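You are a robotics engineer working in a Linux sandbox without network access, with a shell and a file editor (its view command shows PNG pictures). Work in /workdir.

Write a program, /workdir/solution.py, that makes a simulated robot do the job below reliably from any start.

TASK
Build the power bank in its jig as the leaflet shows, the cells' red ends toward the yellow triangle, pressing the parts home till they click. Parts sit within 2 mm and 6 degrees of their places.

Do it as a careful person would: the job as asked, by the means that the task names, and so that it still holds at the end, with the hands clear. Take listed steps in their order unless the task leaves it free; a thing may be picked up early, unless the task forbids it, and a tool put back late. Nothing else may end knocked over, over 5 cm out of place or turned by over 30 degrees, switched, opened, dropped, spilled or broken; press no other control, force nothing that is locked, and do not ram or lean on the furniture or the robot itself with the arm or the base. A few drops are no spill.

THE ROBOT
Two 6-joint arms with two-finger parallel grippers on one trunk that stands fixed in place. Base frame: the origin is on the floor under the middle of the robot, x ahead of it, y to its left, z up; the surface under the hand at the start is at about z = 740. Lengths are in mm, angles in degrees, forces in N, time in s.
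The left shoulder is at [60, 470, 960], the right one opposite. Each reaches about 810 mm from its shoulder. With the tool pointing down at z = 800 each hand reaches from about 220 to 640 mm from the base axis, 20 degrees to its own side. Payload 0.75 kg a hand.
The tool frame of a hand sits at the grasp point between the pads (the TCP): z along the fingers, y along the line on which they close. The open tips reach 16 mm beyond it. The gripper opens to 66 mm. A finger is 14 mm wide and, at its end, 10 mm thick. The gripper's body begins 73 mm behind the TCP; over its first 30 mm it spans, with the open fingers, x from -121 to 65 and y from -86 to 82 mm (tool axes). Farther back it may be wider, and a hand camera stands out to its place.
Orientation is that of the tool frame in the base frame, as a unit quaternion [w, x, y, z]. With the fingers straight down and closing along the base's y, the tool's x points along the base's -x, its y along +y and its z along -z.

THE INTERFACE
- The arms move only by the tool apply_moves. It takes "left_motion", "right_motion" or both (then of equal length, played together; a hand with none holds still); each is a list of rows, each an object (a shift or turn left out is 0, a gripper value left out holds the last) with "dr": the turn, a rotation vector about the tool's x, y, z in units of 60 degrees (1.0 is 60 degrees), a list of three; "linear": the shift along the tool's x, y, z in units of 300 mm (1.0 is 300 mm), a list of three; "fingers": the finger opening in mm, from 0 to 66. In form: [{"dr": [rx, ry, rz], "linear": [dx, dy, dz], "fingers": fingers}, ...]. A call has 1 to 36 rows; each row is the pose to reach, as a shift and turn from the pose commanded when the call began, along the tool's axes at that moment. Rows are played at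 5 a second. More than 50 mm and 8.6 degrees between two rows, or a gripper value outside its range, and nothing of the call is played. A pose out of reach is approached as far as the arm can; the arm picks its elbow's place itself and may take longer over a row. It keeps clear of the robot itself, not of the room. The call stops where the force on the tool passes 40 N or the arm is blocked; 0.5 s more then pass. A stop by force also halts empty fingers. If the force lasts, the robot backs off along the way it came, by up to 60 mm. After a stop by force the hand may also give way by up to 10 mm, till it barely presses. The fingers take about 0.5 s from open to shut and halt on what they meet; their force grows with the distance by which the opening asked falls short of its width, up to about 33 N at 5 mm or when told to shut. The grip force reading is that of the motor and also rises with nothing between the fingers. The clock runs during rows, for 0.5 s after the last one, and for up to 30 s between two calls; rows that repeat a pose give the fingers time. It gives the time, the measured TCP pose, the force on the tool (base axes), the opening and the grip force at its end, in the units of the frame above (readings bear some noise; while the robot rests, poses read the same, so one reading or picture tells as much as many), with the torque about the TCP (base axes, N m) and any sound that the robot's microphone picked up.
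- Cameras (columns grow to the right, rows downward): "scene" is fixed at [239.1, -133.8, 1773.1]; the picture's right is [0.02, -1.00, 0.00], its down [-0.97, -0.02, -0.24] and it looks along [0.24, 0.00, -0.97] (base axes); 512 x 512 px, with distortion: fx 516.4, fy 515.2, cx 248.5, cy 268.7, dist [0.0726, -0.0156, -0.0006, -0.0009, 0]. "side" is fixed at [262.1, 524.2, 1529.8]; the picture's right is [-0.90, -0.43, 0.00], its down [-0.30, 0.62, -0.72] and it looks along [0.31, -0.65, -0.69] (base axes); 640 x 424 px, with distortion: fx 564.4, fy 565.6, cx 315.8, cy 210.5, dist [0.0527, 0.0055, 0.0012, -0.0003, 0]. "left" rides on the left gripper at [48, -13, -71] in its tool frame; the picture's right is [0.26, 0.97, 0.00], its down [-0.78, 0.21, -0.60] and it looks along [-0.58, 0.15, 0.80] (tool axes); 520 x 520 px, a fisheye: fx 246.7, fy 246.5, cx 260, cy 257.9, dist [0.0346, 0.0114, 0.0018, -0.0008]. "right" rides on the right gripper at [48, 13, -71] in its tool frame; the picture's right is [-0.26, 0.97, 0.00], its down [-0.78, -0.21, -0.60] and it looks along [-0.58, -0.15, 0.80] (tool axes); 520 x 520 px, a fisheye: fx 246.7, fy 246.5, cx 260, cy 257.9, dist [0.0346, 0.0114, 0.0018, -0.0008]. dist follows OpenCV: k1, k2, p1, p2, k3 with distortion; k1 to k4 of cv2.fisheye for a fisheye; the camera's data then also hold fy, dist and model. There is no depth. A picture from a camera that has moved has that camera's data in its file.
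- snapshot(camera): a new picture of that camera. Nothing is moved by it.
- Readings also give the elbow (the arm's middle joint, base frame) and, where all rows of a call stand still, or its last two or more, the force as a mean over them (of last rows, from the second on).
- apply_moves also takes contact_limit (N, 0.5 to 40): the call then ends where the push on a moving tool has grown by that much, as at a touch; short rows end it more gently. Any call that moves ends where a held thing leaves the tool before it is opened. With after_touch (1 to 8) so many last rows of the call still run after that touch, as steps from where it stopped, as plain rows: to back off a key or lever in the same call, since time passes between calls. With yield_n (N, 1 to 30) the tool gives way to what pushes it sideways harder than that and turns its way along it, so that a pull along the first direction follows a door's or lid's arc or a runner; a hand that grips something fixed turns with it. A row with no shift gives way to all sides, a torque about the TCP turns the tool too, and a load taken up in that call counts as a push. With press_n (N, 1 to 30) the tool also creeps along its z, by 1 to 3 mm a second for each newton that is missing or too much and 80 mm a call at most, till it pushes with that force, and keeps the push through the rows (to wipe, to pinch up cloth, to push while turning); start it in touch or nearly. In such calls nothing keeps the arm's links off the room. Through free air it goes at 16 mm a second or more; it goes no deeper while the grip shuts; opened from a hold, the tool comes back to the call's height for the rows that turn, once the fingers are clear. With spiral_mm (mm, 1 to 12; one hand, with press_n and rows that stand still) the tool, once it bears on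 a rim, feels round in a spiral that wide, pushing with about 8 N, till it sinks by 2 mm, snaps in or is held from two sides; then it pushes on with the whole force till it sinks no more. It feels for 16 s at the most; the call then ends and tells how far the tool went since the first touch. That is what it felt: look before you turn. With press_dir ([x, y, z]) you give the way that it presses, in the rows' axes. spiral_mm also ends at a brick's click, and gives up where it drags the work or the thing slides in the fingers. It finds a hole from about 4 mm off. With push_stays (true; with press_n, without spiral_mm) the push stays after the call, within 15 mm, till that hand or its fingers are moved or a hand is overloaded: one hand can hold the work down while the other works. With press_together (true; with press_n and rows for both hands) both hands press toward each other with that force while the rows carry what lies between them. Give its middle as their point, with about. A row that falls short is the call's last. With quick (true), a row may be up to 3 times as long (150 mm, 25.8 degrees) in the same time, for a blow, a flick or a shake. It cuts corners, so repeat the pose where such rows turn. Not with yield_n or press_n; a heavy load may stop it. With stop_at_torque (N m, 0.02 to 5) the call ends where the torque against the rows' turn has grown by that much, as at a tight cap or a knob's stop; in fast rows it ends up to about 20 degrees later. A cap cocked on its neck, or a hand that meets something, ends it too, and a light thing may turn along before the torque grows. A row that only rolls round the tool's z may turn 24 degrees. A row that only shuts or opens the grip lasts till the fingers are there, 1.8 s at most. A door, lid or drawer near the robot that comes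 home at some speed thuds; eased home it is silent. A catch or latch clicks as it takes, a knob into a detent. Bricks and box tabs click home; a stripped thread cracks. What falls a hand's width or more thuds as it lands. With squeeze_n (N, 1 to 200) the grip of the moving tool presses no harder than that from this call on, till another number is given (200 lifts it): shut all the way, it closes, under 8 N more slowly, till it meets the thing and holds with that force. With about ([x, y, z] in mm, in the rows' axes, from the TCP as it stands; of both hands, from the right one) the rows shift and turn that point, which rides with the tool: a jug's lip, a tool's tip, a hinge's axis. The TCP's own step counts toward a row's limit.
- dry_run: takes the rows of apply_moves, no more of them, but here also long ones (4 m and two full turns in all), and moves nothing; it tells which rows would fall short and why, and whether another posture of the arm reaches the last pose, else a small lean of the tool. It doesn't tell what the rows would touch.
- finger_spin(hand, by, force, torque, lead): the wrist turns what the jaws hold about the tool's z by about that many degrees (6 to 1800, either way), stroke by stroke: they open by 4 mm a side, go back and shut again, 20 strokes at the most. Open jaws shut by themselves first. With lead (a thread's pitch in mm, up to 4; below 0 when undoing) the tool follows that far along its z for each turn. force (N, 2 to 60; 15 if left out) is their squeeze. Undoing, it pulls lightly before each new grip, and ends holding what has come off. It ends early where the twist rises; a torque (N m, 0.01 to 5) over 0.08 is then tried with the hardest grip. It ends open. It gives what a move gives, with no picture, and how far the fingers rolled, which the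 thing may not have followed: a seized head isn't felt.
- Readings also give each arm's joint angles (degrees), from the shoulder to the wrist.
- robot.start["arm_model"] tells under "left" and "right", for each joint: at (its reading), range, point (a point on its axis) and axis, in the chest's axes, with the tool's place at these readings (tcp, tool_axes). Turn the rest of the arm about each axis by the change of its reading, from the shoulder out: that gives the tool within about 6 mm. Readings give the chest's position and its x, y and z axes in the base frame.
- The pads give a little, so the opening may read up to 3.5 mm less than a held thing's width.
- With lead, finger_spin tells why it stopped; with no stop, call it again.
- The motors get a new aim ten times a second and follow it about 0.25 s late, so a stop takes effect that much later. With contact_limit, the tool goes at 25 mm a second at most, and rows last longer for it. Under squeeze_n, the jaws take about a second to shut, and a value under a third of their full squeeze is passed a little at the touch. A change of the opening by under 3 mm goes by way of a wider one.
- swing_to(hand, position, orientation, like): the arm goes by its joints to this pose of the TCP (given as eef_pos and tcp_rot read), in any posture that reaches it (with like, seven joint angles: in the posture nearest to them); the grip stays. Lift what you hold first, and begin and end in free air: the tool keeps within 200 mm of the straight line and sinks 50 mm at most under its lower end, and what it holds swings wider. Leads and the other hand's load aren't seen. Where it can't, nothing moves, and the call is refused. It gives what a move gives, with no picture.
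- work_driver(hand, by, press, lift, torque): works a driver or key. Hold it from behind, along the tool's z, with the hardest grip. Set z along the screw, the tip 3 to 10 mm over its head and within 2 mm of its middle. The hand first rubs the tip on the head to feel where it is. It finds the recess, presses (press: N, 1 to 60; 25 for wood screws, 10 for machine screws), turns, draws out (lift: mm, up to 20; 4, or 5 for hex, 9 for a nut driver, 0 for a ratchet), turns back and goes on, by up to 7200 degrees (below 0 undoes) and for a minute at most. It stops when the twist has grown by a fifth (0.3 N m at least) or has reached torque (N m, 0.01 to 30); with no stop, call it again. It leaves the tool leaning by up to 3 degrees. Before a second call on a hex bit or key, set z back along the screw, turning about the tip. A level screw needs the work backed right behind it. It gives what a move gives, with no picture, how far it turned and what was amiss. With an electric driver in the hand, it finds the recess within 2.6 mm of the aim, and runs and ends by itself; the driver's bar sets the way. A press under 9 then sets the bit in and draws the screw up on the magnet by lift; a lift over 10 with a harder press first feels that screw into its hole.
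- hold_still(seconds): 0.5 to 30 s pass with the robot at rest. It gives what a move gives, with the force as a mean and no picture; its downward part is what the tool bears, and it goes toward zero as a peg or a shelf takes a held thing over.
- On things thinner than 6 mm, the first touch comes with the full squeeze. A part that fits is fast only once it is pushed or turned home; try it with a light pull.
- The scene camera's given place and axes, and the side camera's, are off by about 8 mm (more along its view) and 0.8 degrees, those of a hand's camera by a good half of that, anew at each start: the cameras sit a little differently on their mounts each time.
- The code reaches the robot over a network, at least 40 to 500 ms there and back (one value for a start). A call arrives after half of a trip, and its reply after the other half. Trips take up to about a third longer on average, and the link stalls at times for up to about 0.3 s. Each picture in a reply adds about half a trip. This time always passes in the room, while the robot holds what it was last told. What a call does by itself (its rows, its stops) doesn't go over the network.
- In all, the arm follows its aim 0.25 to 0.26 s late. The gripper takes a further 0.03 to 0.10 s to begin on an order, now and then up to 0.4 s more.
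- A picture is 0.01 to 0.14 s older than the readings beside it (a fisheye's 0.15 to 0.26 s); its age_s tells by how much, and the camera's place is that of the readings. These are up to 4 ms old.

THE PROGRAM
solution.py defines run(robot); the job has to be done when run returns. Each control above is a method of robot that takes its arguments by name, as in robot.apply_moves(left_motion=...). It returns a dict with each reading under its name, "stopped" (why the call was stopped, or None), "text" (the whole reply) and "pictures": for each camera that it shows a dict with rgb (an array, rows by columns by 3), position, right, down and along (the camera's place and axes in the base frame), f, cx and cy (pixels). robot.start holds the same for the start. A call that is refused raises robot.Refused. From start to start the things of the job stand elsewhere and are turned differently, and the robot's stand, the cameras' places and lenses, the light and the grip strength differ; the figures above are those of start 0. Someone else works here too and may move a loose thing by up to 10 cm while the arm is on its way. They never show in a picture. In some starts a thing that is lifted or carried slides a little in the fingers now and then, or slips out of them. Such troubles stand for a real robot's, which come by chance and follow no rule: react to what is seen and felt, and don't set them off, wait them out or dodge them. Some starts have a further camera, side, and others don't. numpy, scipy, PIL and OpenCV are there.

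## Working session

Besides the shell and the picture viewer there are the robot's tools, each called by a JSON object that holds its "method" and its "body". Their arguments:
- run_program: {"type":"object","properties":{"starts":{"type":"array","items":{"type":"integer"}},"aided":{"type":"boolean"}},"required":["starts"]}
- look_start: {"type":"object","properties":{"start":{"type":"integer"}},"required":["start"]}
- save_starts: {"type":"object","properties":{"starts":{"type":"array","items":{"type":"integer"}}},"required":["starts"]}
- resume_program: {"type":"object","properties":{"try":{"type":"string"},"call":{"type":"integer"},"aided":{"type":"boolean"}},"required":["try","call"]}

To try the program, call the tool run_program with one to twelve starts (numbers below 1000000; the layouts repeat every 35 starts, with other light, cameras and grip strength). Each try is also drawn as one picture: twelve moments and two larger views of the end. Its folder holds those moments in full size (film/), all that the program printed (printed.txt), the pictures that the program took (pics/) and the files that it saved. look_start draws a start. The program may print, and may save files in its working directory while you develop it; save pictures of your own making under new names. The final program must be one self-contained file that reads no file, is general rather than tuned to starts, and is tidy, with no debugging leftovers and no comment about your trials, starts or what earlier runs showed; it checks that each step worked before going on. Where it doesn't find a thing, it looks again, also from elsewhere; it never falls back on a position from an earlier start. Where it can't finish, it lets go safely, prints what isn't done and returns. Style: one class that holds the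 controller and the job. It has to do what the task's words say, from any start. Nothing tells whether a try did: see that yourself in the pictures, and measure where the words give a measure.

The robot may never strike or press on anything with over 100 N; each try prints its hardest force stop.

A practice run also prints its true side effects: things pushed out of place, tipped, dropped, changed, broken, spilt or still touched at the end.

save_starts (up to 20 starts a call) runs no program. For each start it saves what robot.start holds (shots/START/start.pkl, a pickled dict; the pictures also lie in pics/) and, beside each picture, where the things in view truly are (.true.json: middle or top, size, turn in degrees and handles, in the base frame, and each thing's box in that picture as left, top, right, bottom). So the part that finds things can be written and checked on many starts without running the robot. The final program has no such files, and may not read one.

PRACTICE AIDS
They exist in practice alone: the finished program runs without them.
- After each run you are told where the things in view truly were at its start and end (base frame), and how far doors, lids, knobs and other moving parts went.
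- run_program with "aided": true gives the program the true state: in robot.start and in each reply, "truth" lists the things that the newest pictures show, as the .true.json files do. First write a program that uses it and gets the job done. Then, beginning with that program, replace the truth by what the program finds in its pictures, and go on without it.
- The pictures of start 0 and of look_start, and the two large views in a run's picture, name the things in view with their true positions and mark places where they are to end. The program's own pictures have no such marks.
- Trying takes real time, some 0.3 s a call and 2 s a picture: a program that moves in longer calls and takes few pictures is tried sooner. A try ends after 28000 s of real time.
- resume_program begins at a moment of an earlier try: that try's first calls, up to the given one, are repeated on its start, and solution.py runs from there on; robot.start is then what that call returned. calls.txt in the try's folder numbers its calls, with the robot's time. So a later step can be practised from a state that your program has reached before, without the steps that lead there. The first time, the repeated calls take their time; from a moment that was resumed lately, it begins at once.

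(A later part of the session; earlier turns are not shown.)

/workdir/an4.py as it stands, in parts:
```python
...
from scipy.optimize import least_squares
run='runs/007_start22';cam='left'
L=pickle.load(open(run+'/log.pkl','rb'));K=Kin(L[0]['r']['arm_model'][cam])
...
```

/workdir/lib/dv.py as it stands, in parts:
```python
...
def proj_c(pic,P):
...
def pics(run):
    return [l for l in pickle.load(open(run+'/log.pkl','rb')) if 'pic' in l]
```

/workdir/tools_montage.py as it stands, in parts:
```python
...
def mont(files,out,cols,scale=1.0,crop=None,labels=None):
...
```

View /workdir/v/a.png

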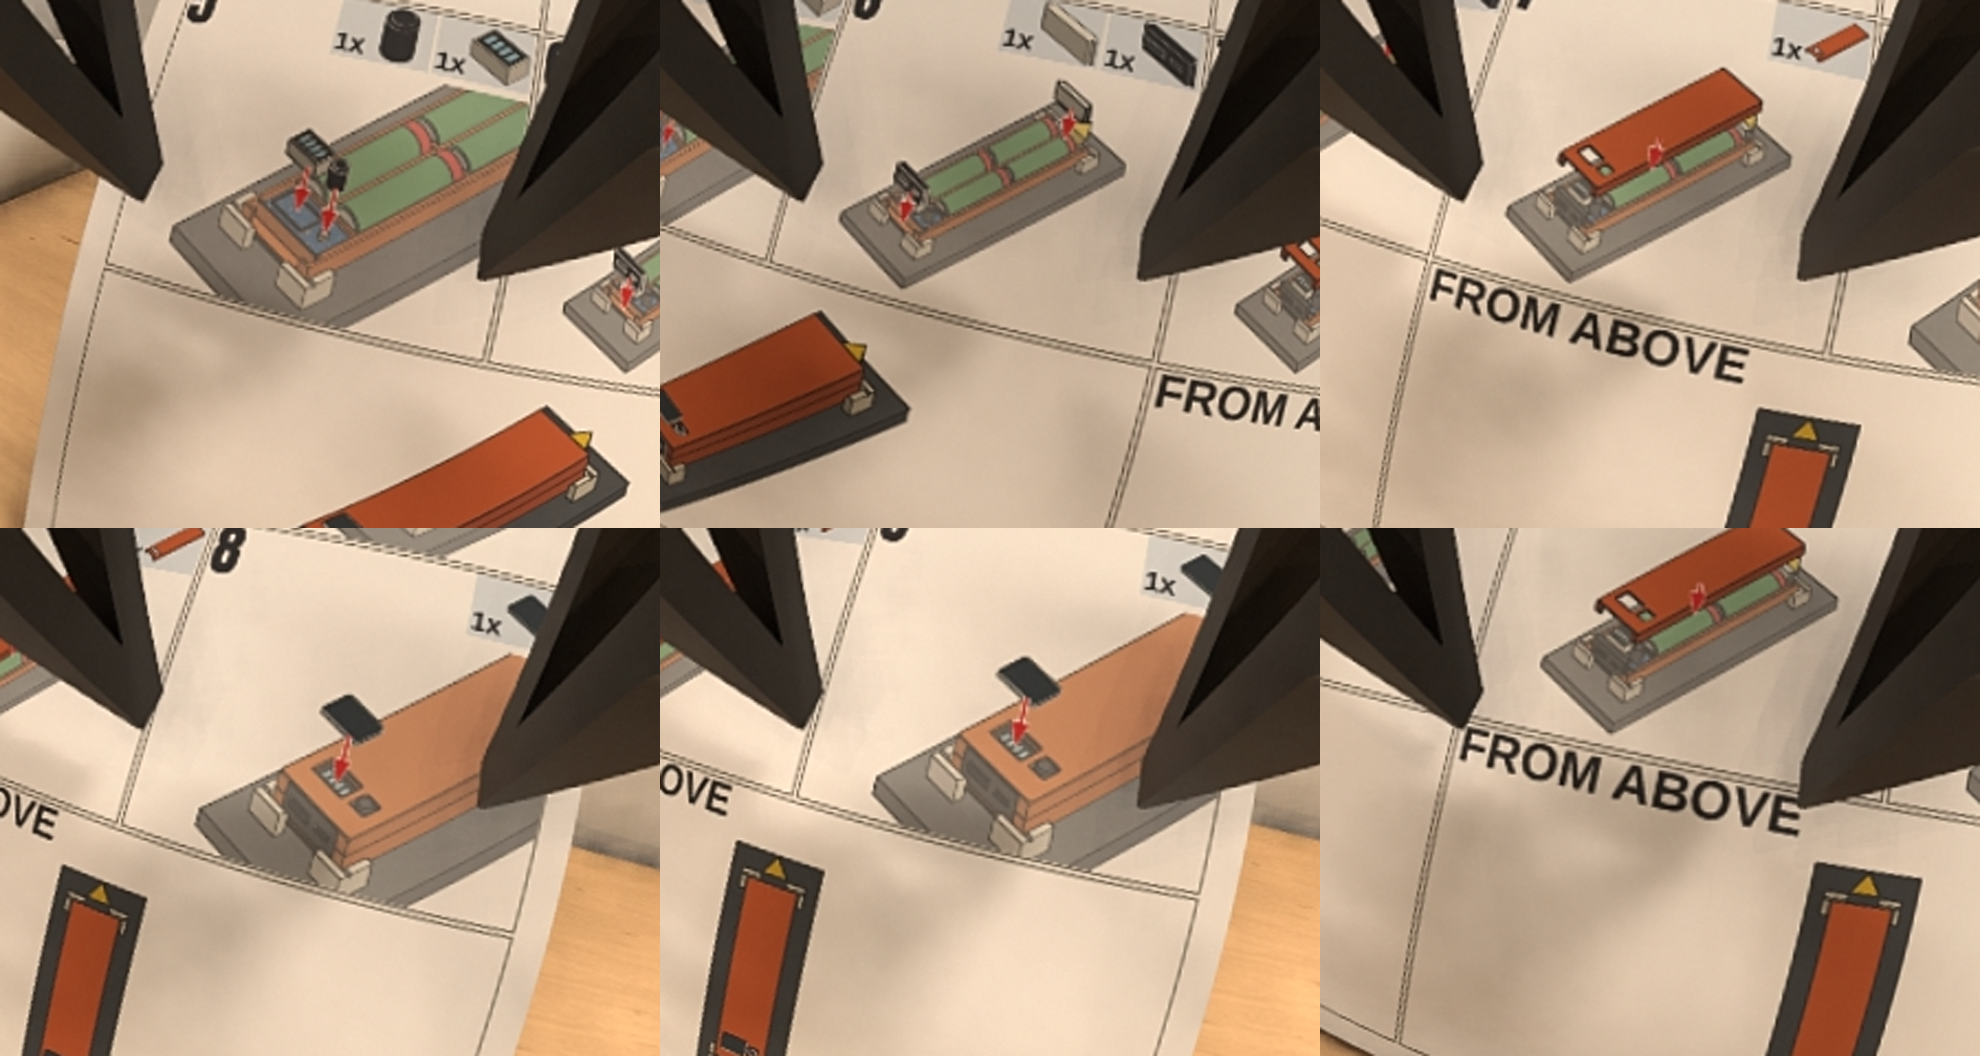

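View /workdir/v/b.png

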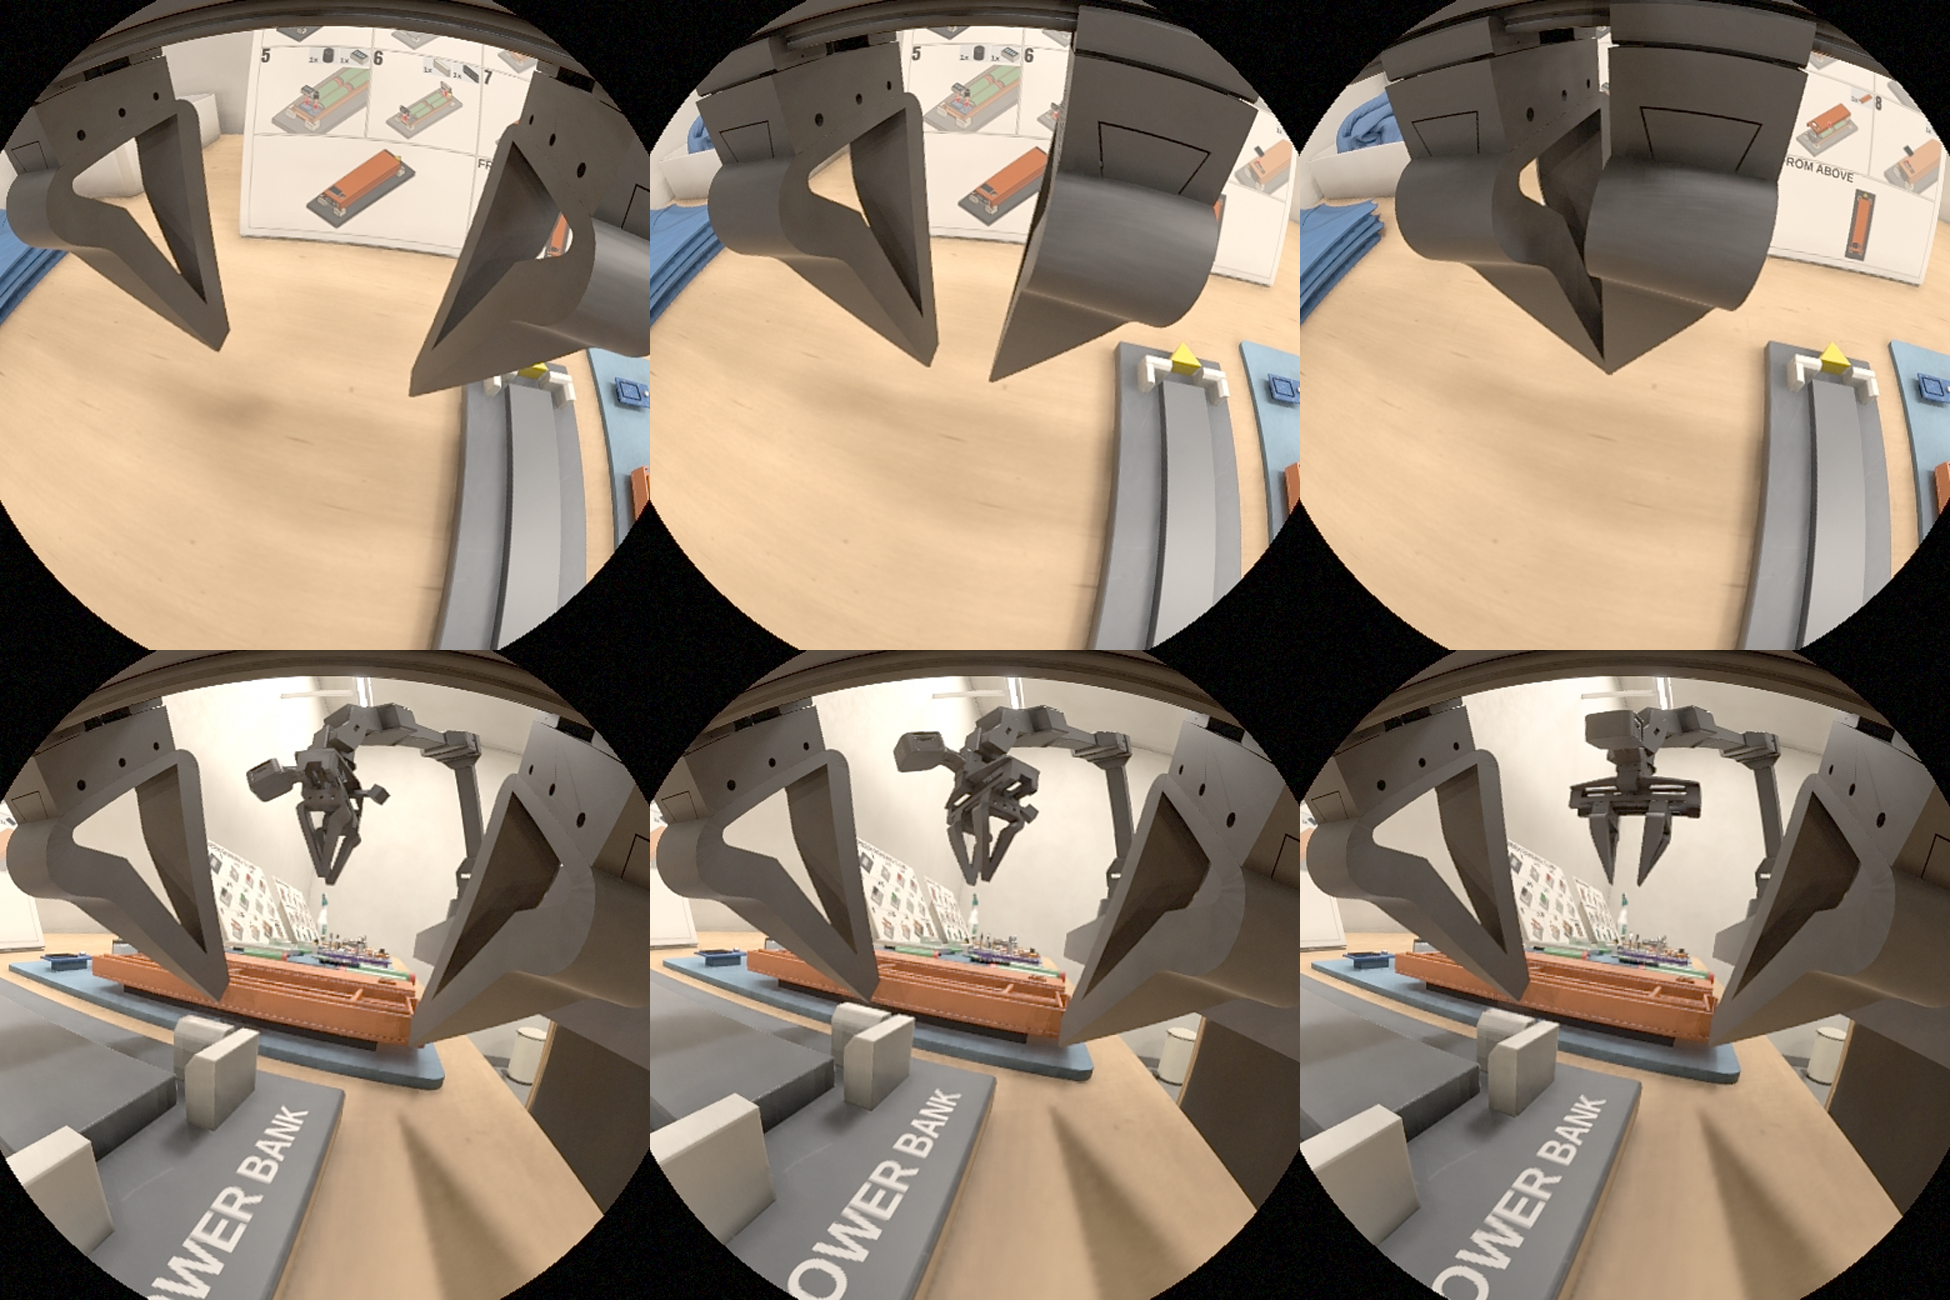

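```bash
cd /workdir
python3 -c "
from lib.dv import *
P=pics('runs/008_start16')
g=lambda a:(255*(a/255.)**.5).astype(np.uint8)
D={l['tag'][3:]:l['pic']['rgb'][...,::-1] for l in P if l['cam']=='left'}
def grid(im,x0,y0,w,h,s):
    o=cv2.resize(g(im[y0:y0+h,x0:x0+w]),None,fx=s,fy=s,interpolation=cv2.INTER_CUBIC)
    for x in range(-x0%20,w,20):cv2.line(o,(int((x+.5)*s),0),(int((x+.5)*s),8),(0,0,255));cv2.putText(o,str(x+x0),(int(x*s)-10,20),0,.4,(0,0,255))
    for y in range(-y0%20,h,20):cv2.line(o,(0,int((y+.5)*s)),(8,int((y+.5)*s)),(0,0,255));cv2.putText(o,str(y+y0),(10,int(y*s)+6),0,.4,(0,0,255))
    return o
mont([grid(D['gap66'],110,190,120,110,5),grid(D['gap66'],310,220,120,110,5),grid(D['gap40'],130,190,220,110,5)[:,:600],grid(D['gap20'],210,200,120,110,5),grid(D['gap10'],210,200,120,110,5),grid(D['gap0'],210,200,120,110,5)],'v/a.png',3)
mont([grid(D['fing0'],220,310,90,100,6),grid(D['fing45'],210,310,90,100,6),grid(D['fing90'],220,310,90,100,6)],'v/b.png',3)
"
```

```text
(no output)
```

View /workdir/v/a.png

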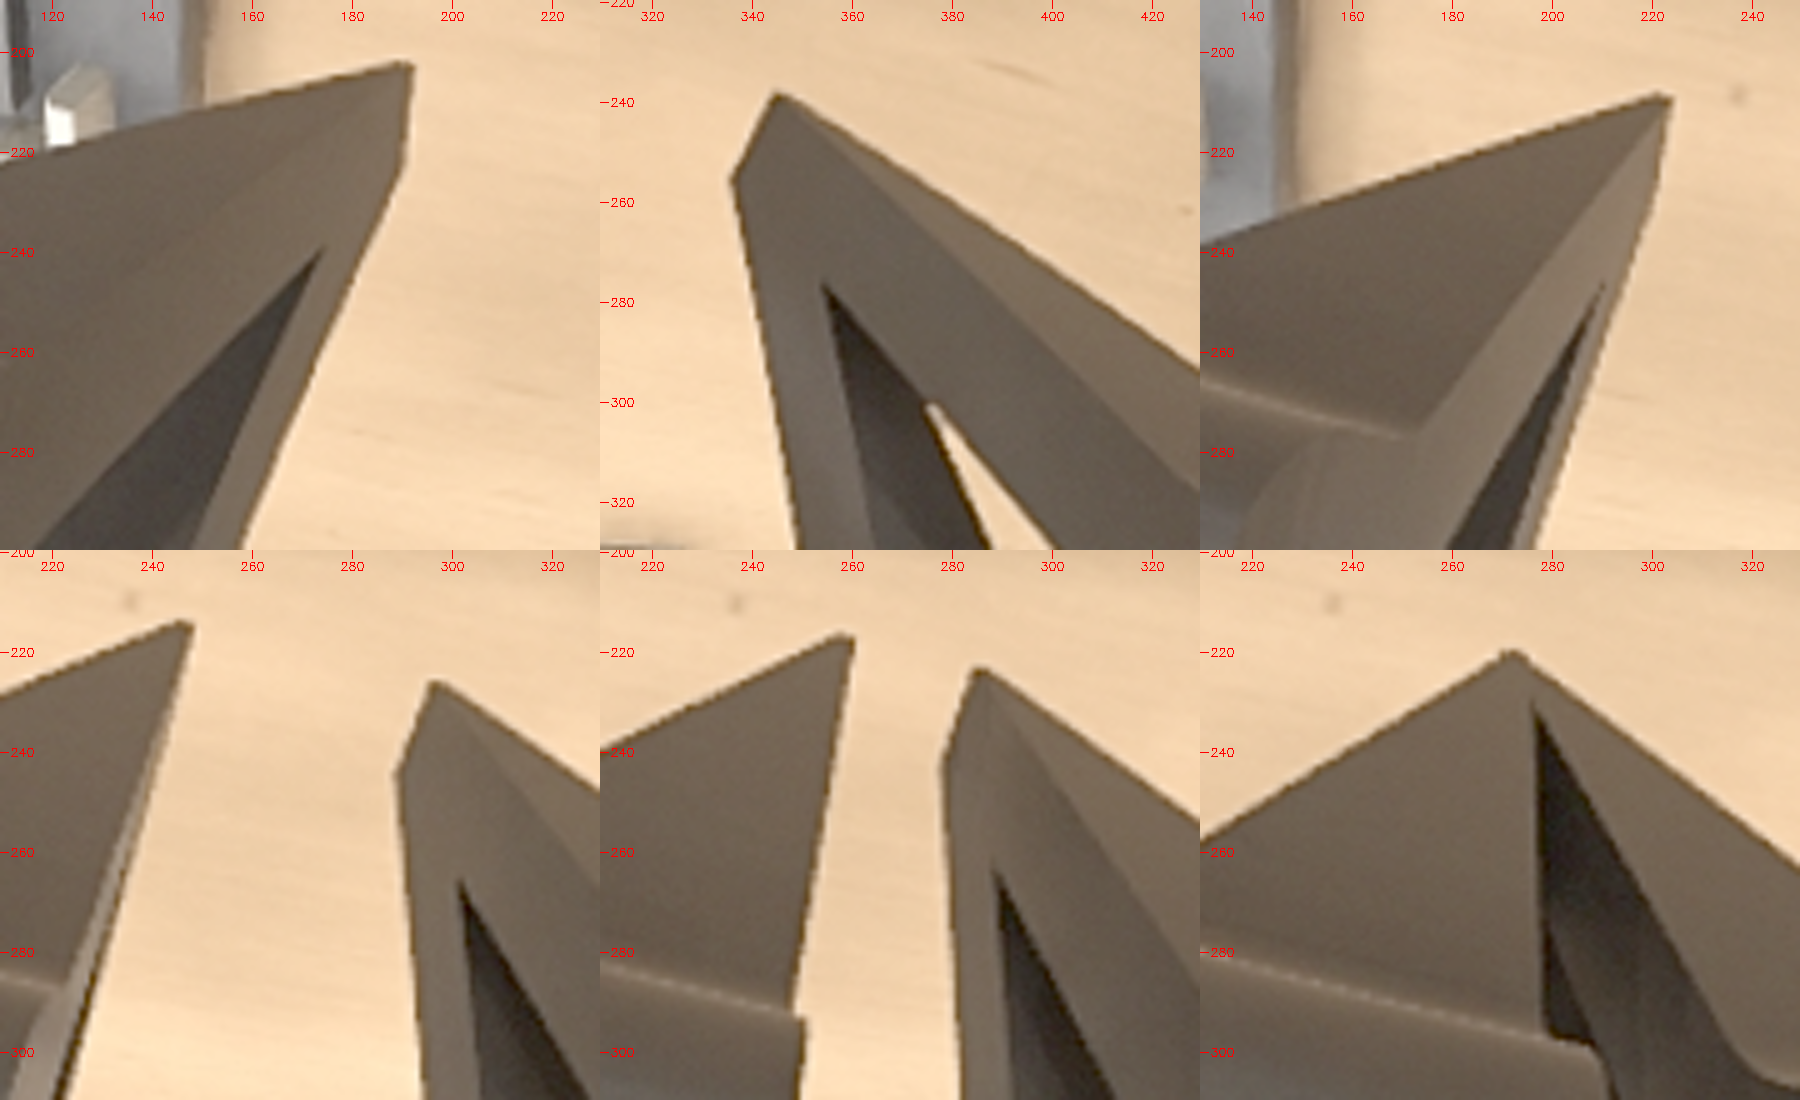

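View /workdir/v/b.png

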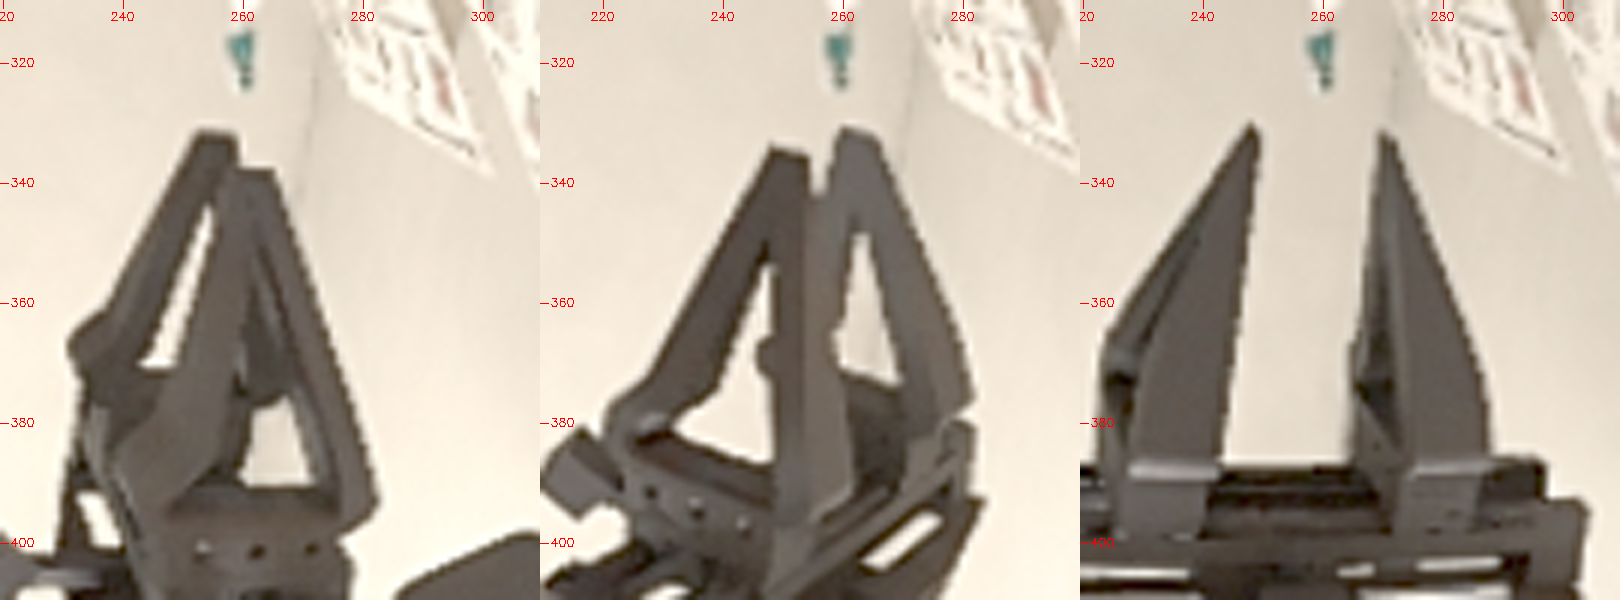

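```bash
cd /workdir; cat >> an4.py <<'E'
G=Rot.from_rotvec(x[15:18]).as_matrix();c0=Cs.mean(0)
pickle.dump((G@Rs,(Cs-c0)@G.T*(1+x[18])+c0+x[12:15]),open(run+'/sfmw_left.pkl','wb'))
E
python3 an4.py >/dev/null; cat > lib/ortho.py <<'E'
from lib.dv import *
run='runs/007_start22'
P=[l for l in pics(run) if l['cam']=='left']
Gr=np.array([cv2.cvtColor(l['pic']['rgb'],cv2.COLOR_RGB2GRAY) for l in P])
MASK=cv2.erode((np.percentile(Gr,80,axis=0)>70).astype(np.uint8),np.ones((9,9)))
def stack(W,Rs,Cs,maxd=150):
    o=[]
    for l,R,C in zip(P,Rs,Cs):
        d=np.linalg.norm(W-C,axis=-1)
        if d.min()>maxd:continue
        uv=proj_c(l['pic'],(W-C)@R).astype(np.float32)
        im=cv2.remap(np.ascontiguousarray(l['pic']['rgb'][...,::-1]),uv[...,0],uv[...,1],cv2.INTER_CUBIC).astype(np.float32)
        m=(cv2.remap(MASK,uv[...,0],uv[...,1],cv2.INTER_NEAREST)>0)&(d<maxd)
        im[~m]=np.nan;o.append(im)
    return np.array(o)
def plane(x0,x1,y0,y1,z,s):
    xs=np.arange(x0,x1,s);ys=np.arange(y1,y0,-s)
    return np.stack(np.broadcast_arrays(xs[None,:],ys[:,None],float(z)),-1)
def best_z(x0,x1,y0,y1,zs,Rs,Cs):
    v=[]
    for z in zs:
        S=stack(plane(x0,x1,y0,y1,z,.25),Rs,Cs).mean(-1);S/=np.nanmean(S,axis=(1,2),keepdims=True)
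        v.append(np.nanmean(np.nanstd(S,axis=0)))
    return zs[int(np.argmin(v))]
def ortho(x0,x1,y0,y1,z,Rs,Cs,s=.15,o=(0,0),g=.7,step=5):
    im=np.nan_to_num(np.nanmean(stack(plane(x0+o[0],x1+o[0],y0+o[1],y1+o[1],z,s),Rs,Cs),axis=0))
    im=(255*np.clip(im/255,0,1)**g).astype(np.uint8)
    for x in np.arange(np.ceil(x0/step)*step,x1,step):
        u=int(round((x-x0)/s));cv2.line(im,(u,0),(u,8),(0,255,255));cv2.putText(im,'%d'%x,(u-10,20),0,.35,(0,255,255))
    for y in np.arange(np.ceil(y0/step)*step,y1,step):
        u=int(round((y1-y)/s));cv2.line(im,(0,u),(8,u),(0,255,255));cv2.putText(im,'%d'%y,(10,u+4),0,.35,(0,255,255))
    return im
E
python3 -W ignore -c "
from lib.ortho import *
Rs,Cs=pickle.load(open(run+'/sfmw_left.pkl','rb'))
zs=np.arange(735,772,.5)
print('text',best_z(255,268,175,225,zs,Rs,Cs));print('tri',best_z(460,482,190,210,zs,Rs,Cs));print('pcb',best_z(472,488,95,108,zs,Rs,Cs));print('plus',best_z(326,338,80,106,zs,Rs,Cs),best_z(392,402,80,106,zs,Rs,Cs),'ind',best_z(475,485,27,43,zs,Rs,Cs),'wood',best_z(380,450,250,290,zs,Rs,Cs),best_z(500,560,150,200,zs,Rs,Cs))
mont([ortho(-125,125,-50,50,z,Rs,Cs,o=(365,200)) for z in (750,763)],'v/a.png',1)
"
```

```text
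text 766.5
tri 771.5
pcb 754.0
plus 764.0 763.5 ind 761.0 wood 735.0 735.0
```

View /workdir/v/a.png

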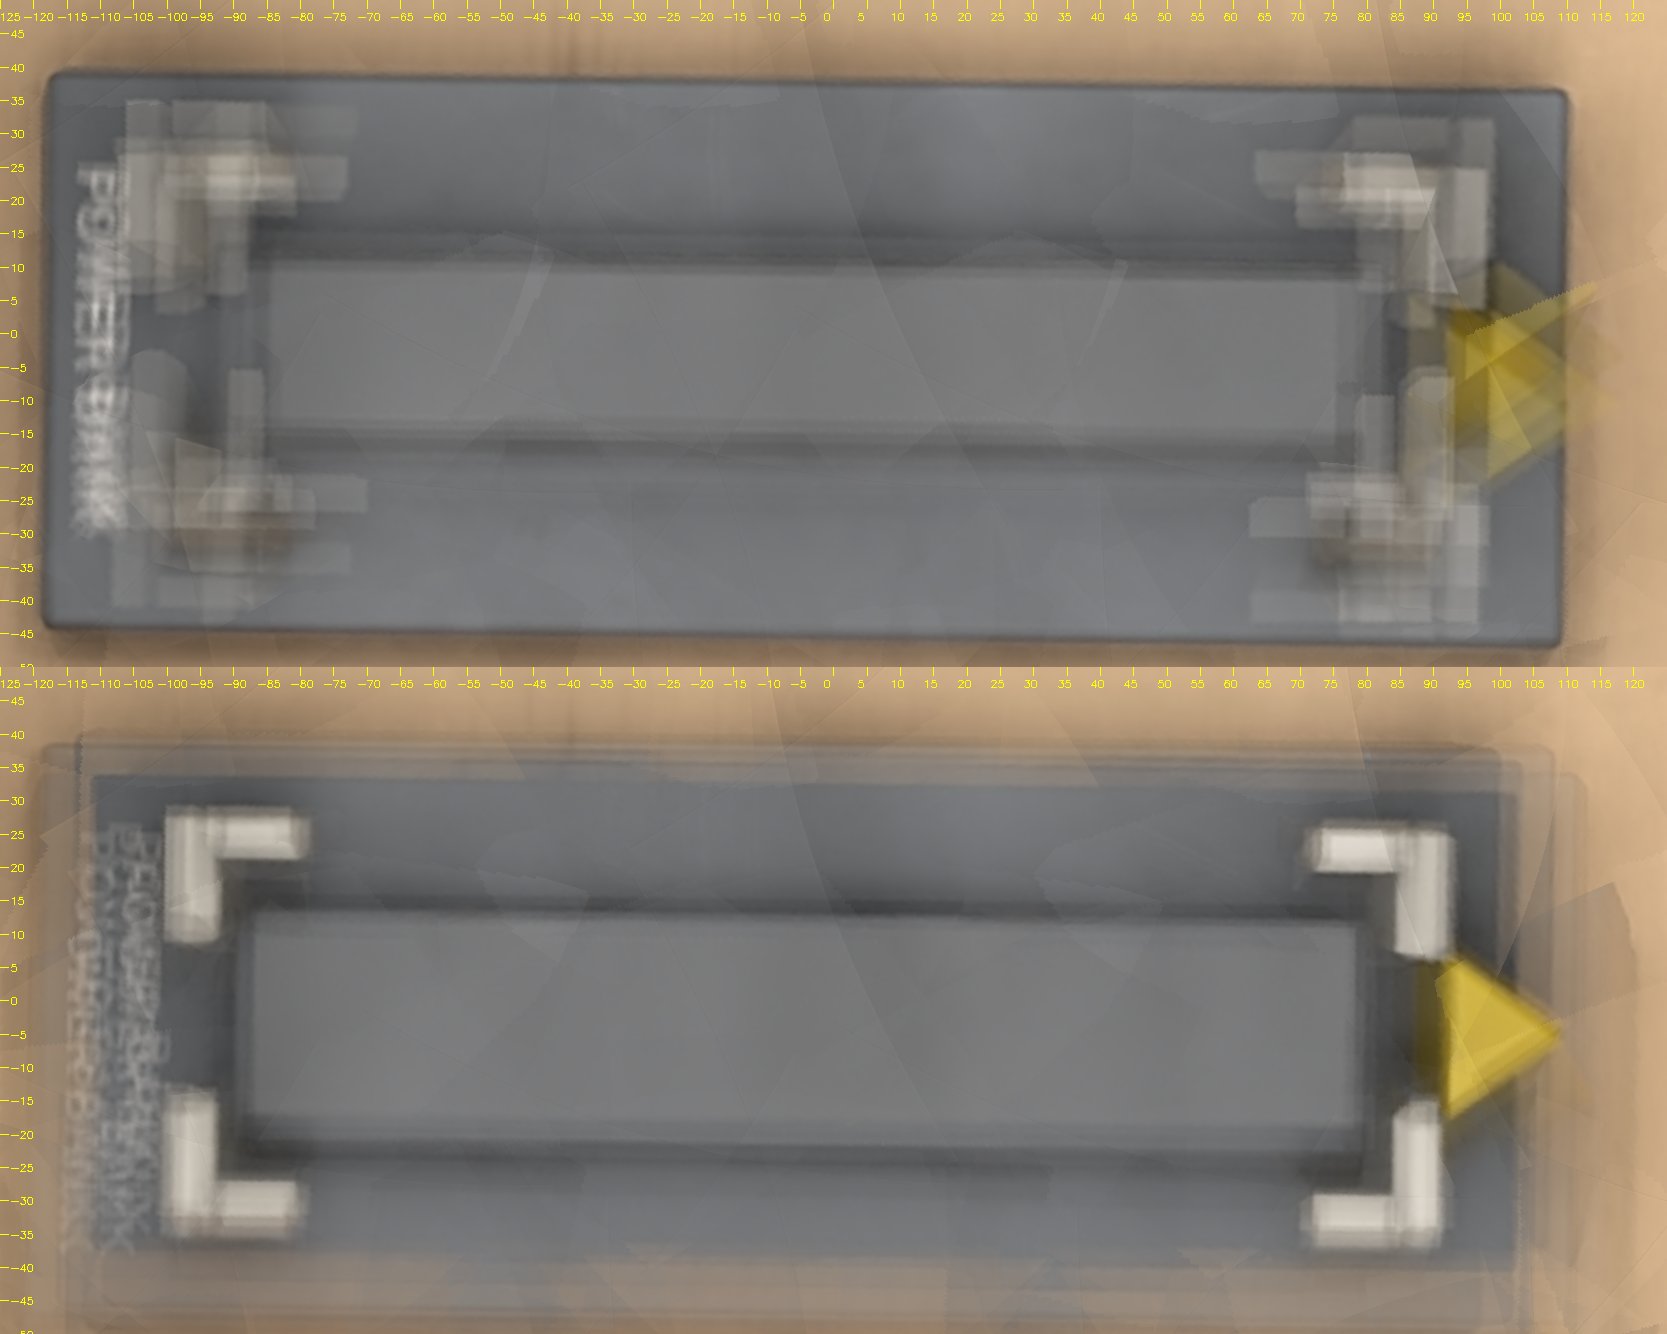

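```bash
cd /workdir; for r in runs/00[4-8]*; do echo $r $(stat -c %y $r/solution.py | cut -c12-19) $(stat -c %y $r/pics/000_left.png | cut -c12-19) $(stat -c %y $r/printed.txt | cut -c12-19)  $(stat -c %y $r/log.pkl 2>/dev/null| cut -c12-19) $(stat -c %y $r/film.png| cut -c12-19); done
python3 -W ignore -c "
from lib.ortho import *
Rs,Cs=pickle.load(open(run+'/sfmw_left.pkl','rb'))
G=Rot.from_euler('z',.62,degrees=True).as_matrix()
Rs=G@Rs;Cs=(Cs-[361,196.3,0])@G.T+[365,200,0]
pickle.dump((Rs,Cs),open(run+'/sfmw2_left.pkl','wb'))
mont([ortho(-95,95,-28,28,z,Rs,Cs,s=.1,o=(328,93)) for z in (755,763,766)],'v/a.png',1)
"
```

```text
runs/004_start21 07:47:26 00:00:00 07:48:45 00:00:00
runs/005_start21 07:50:45 00:00:00 07:50:46 07:54:47 00:00:00
runs/005_start8 07:50:46 00:00:00 07:50:47 07:54:39 00:00:00
runs/006_start21 07:56:42 00:00:00 07:58:42 07:58:45 00:00:00
runs/007_start22 08:00:08 00:00:00 08:04:17 08:05:27 00:00:00
runs/008_start16 08:15:19 00:00:00 08:16:27 08:17:12 00:00:00
```

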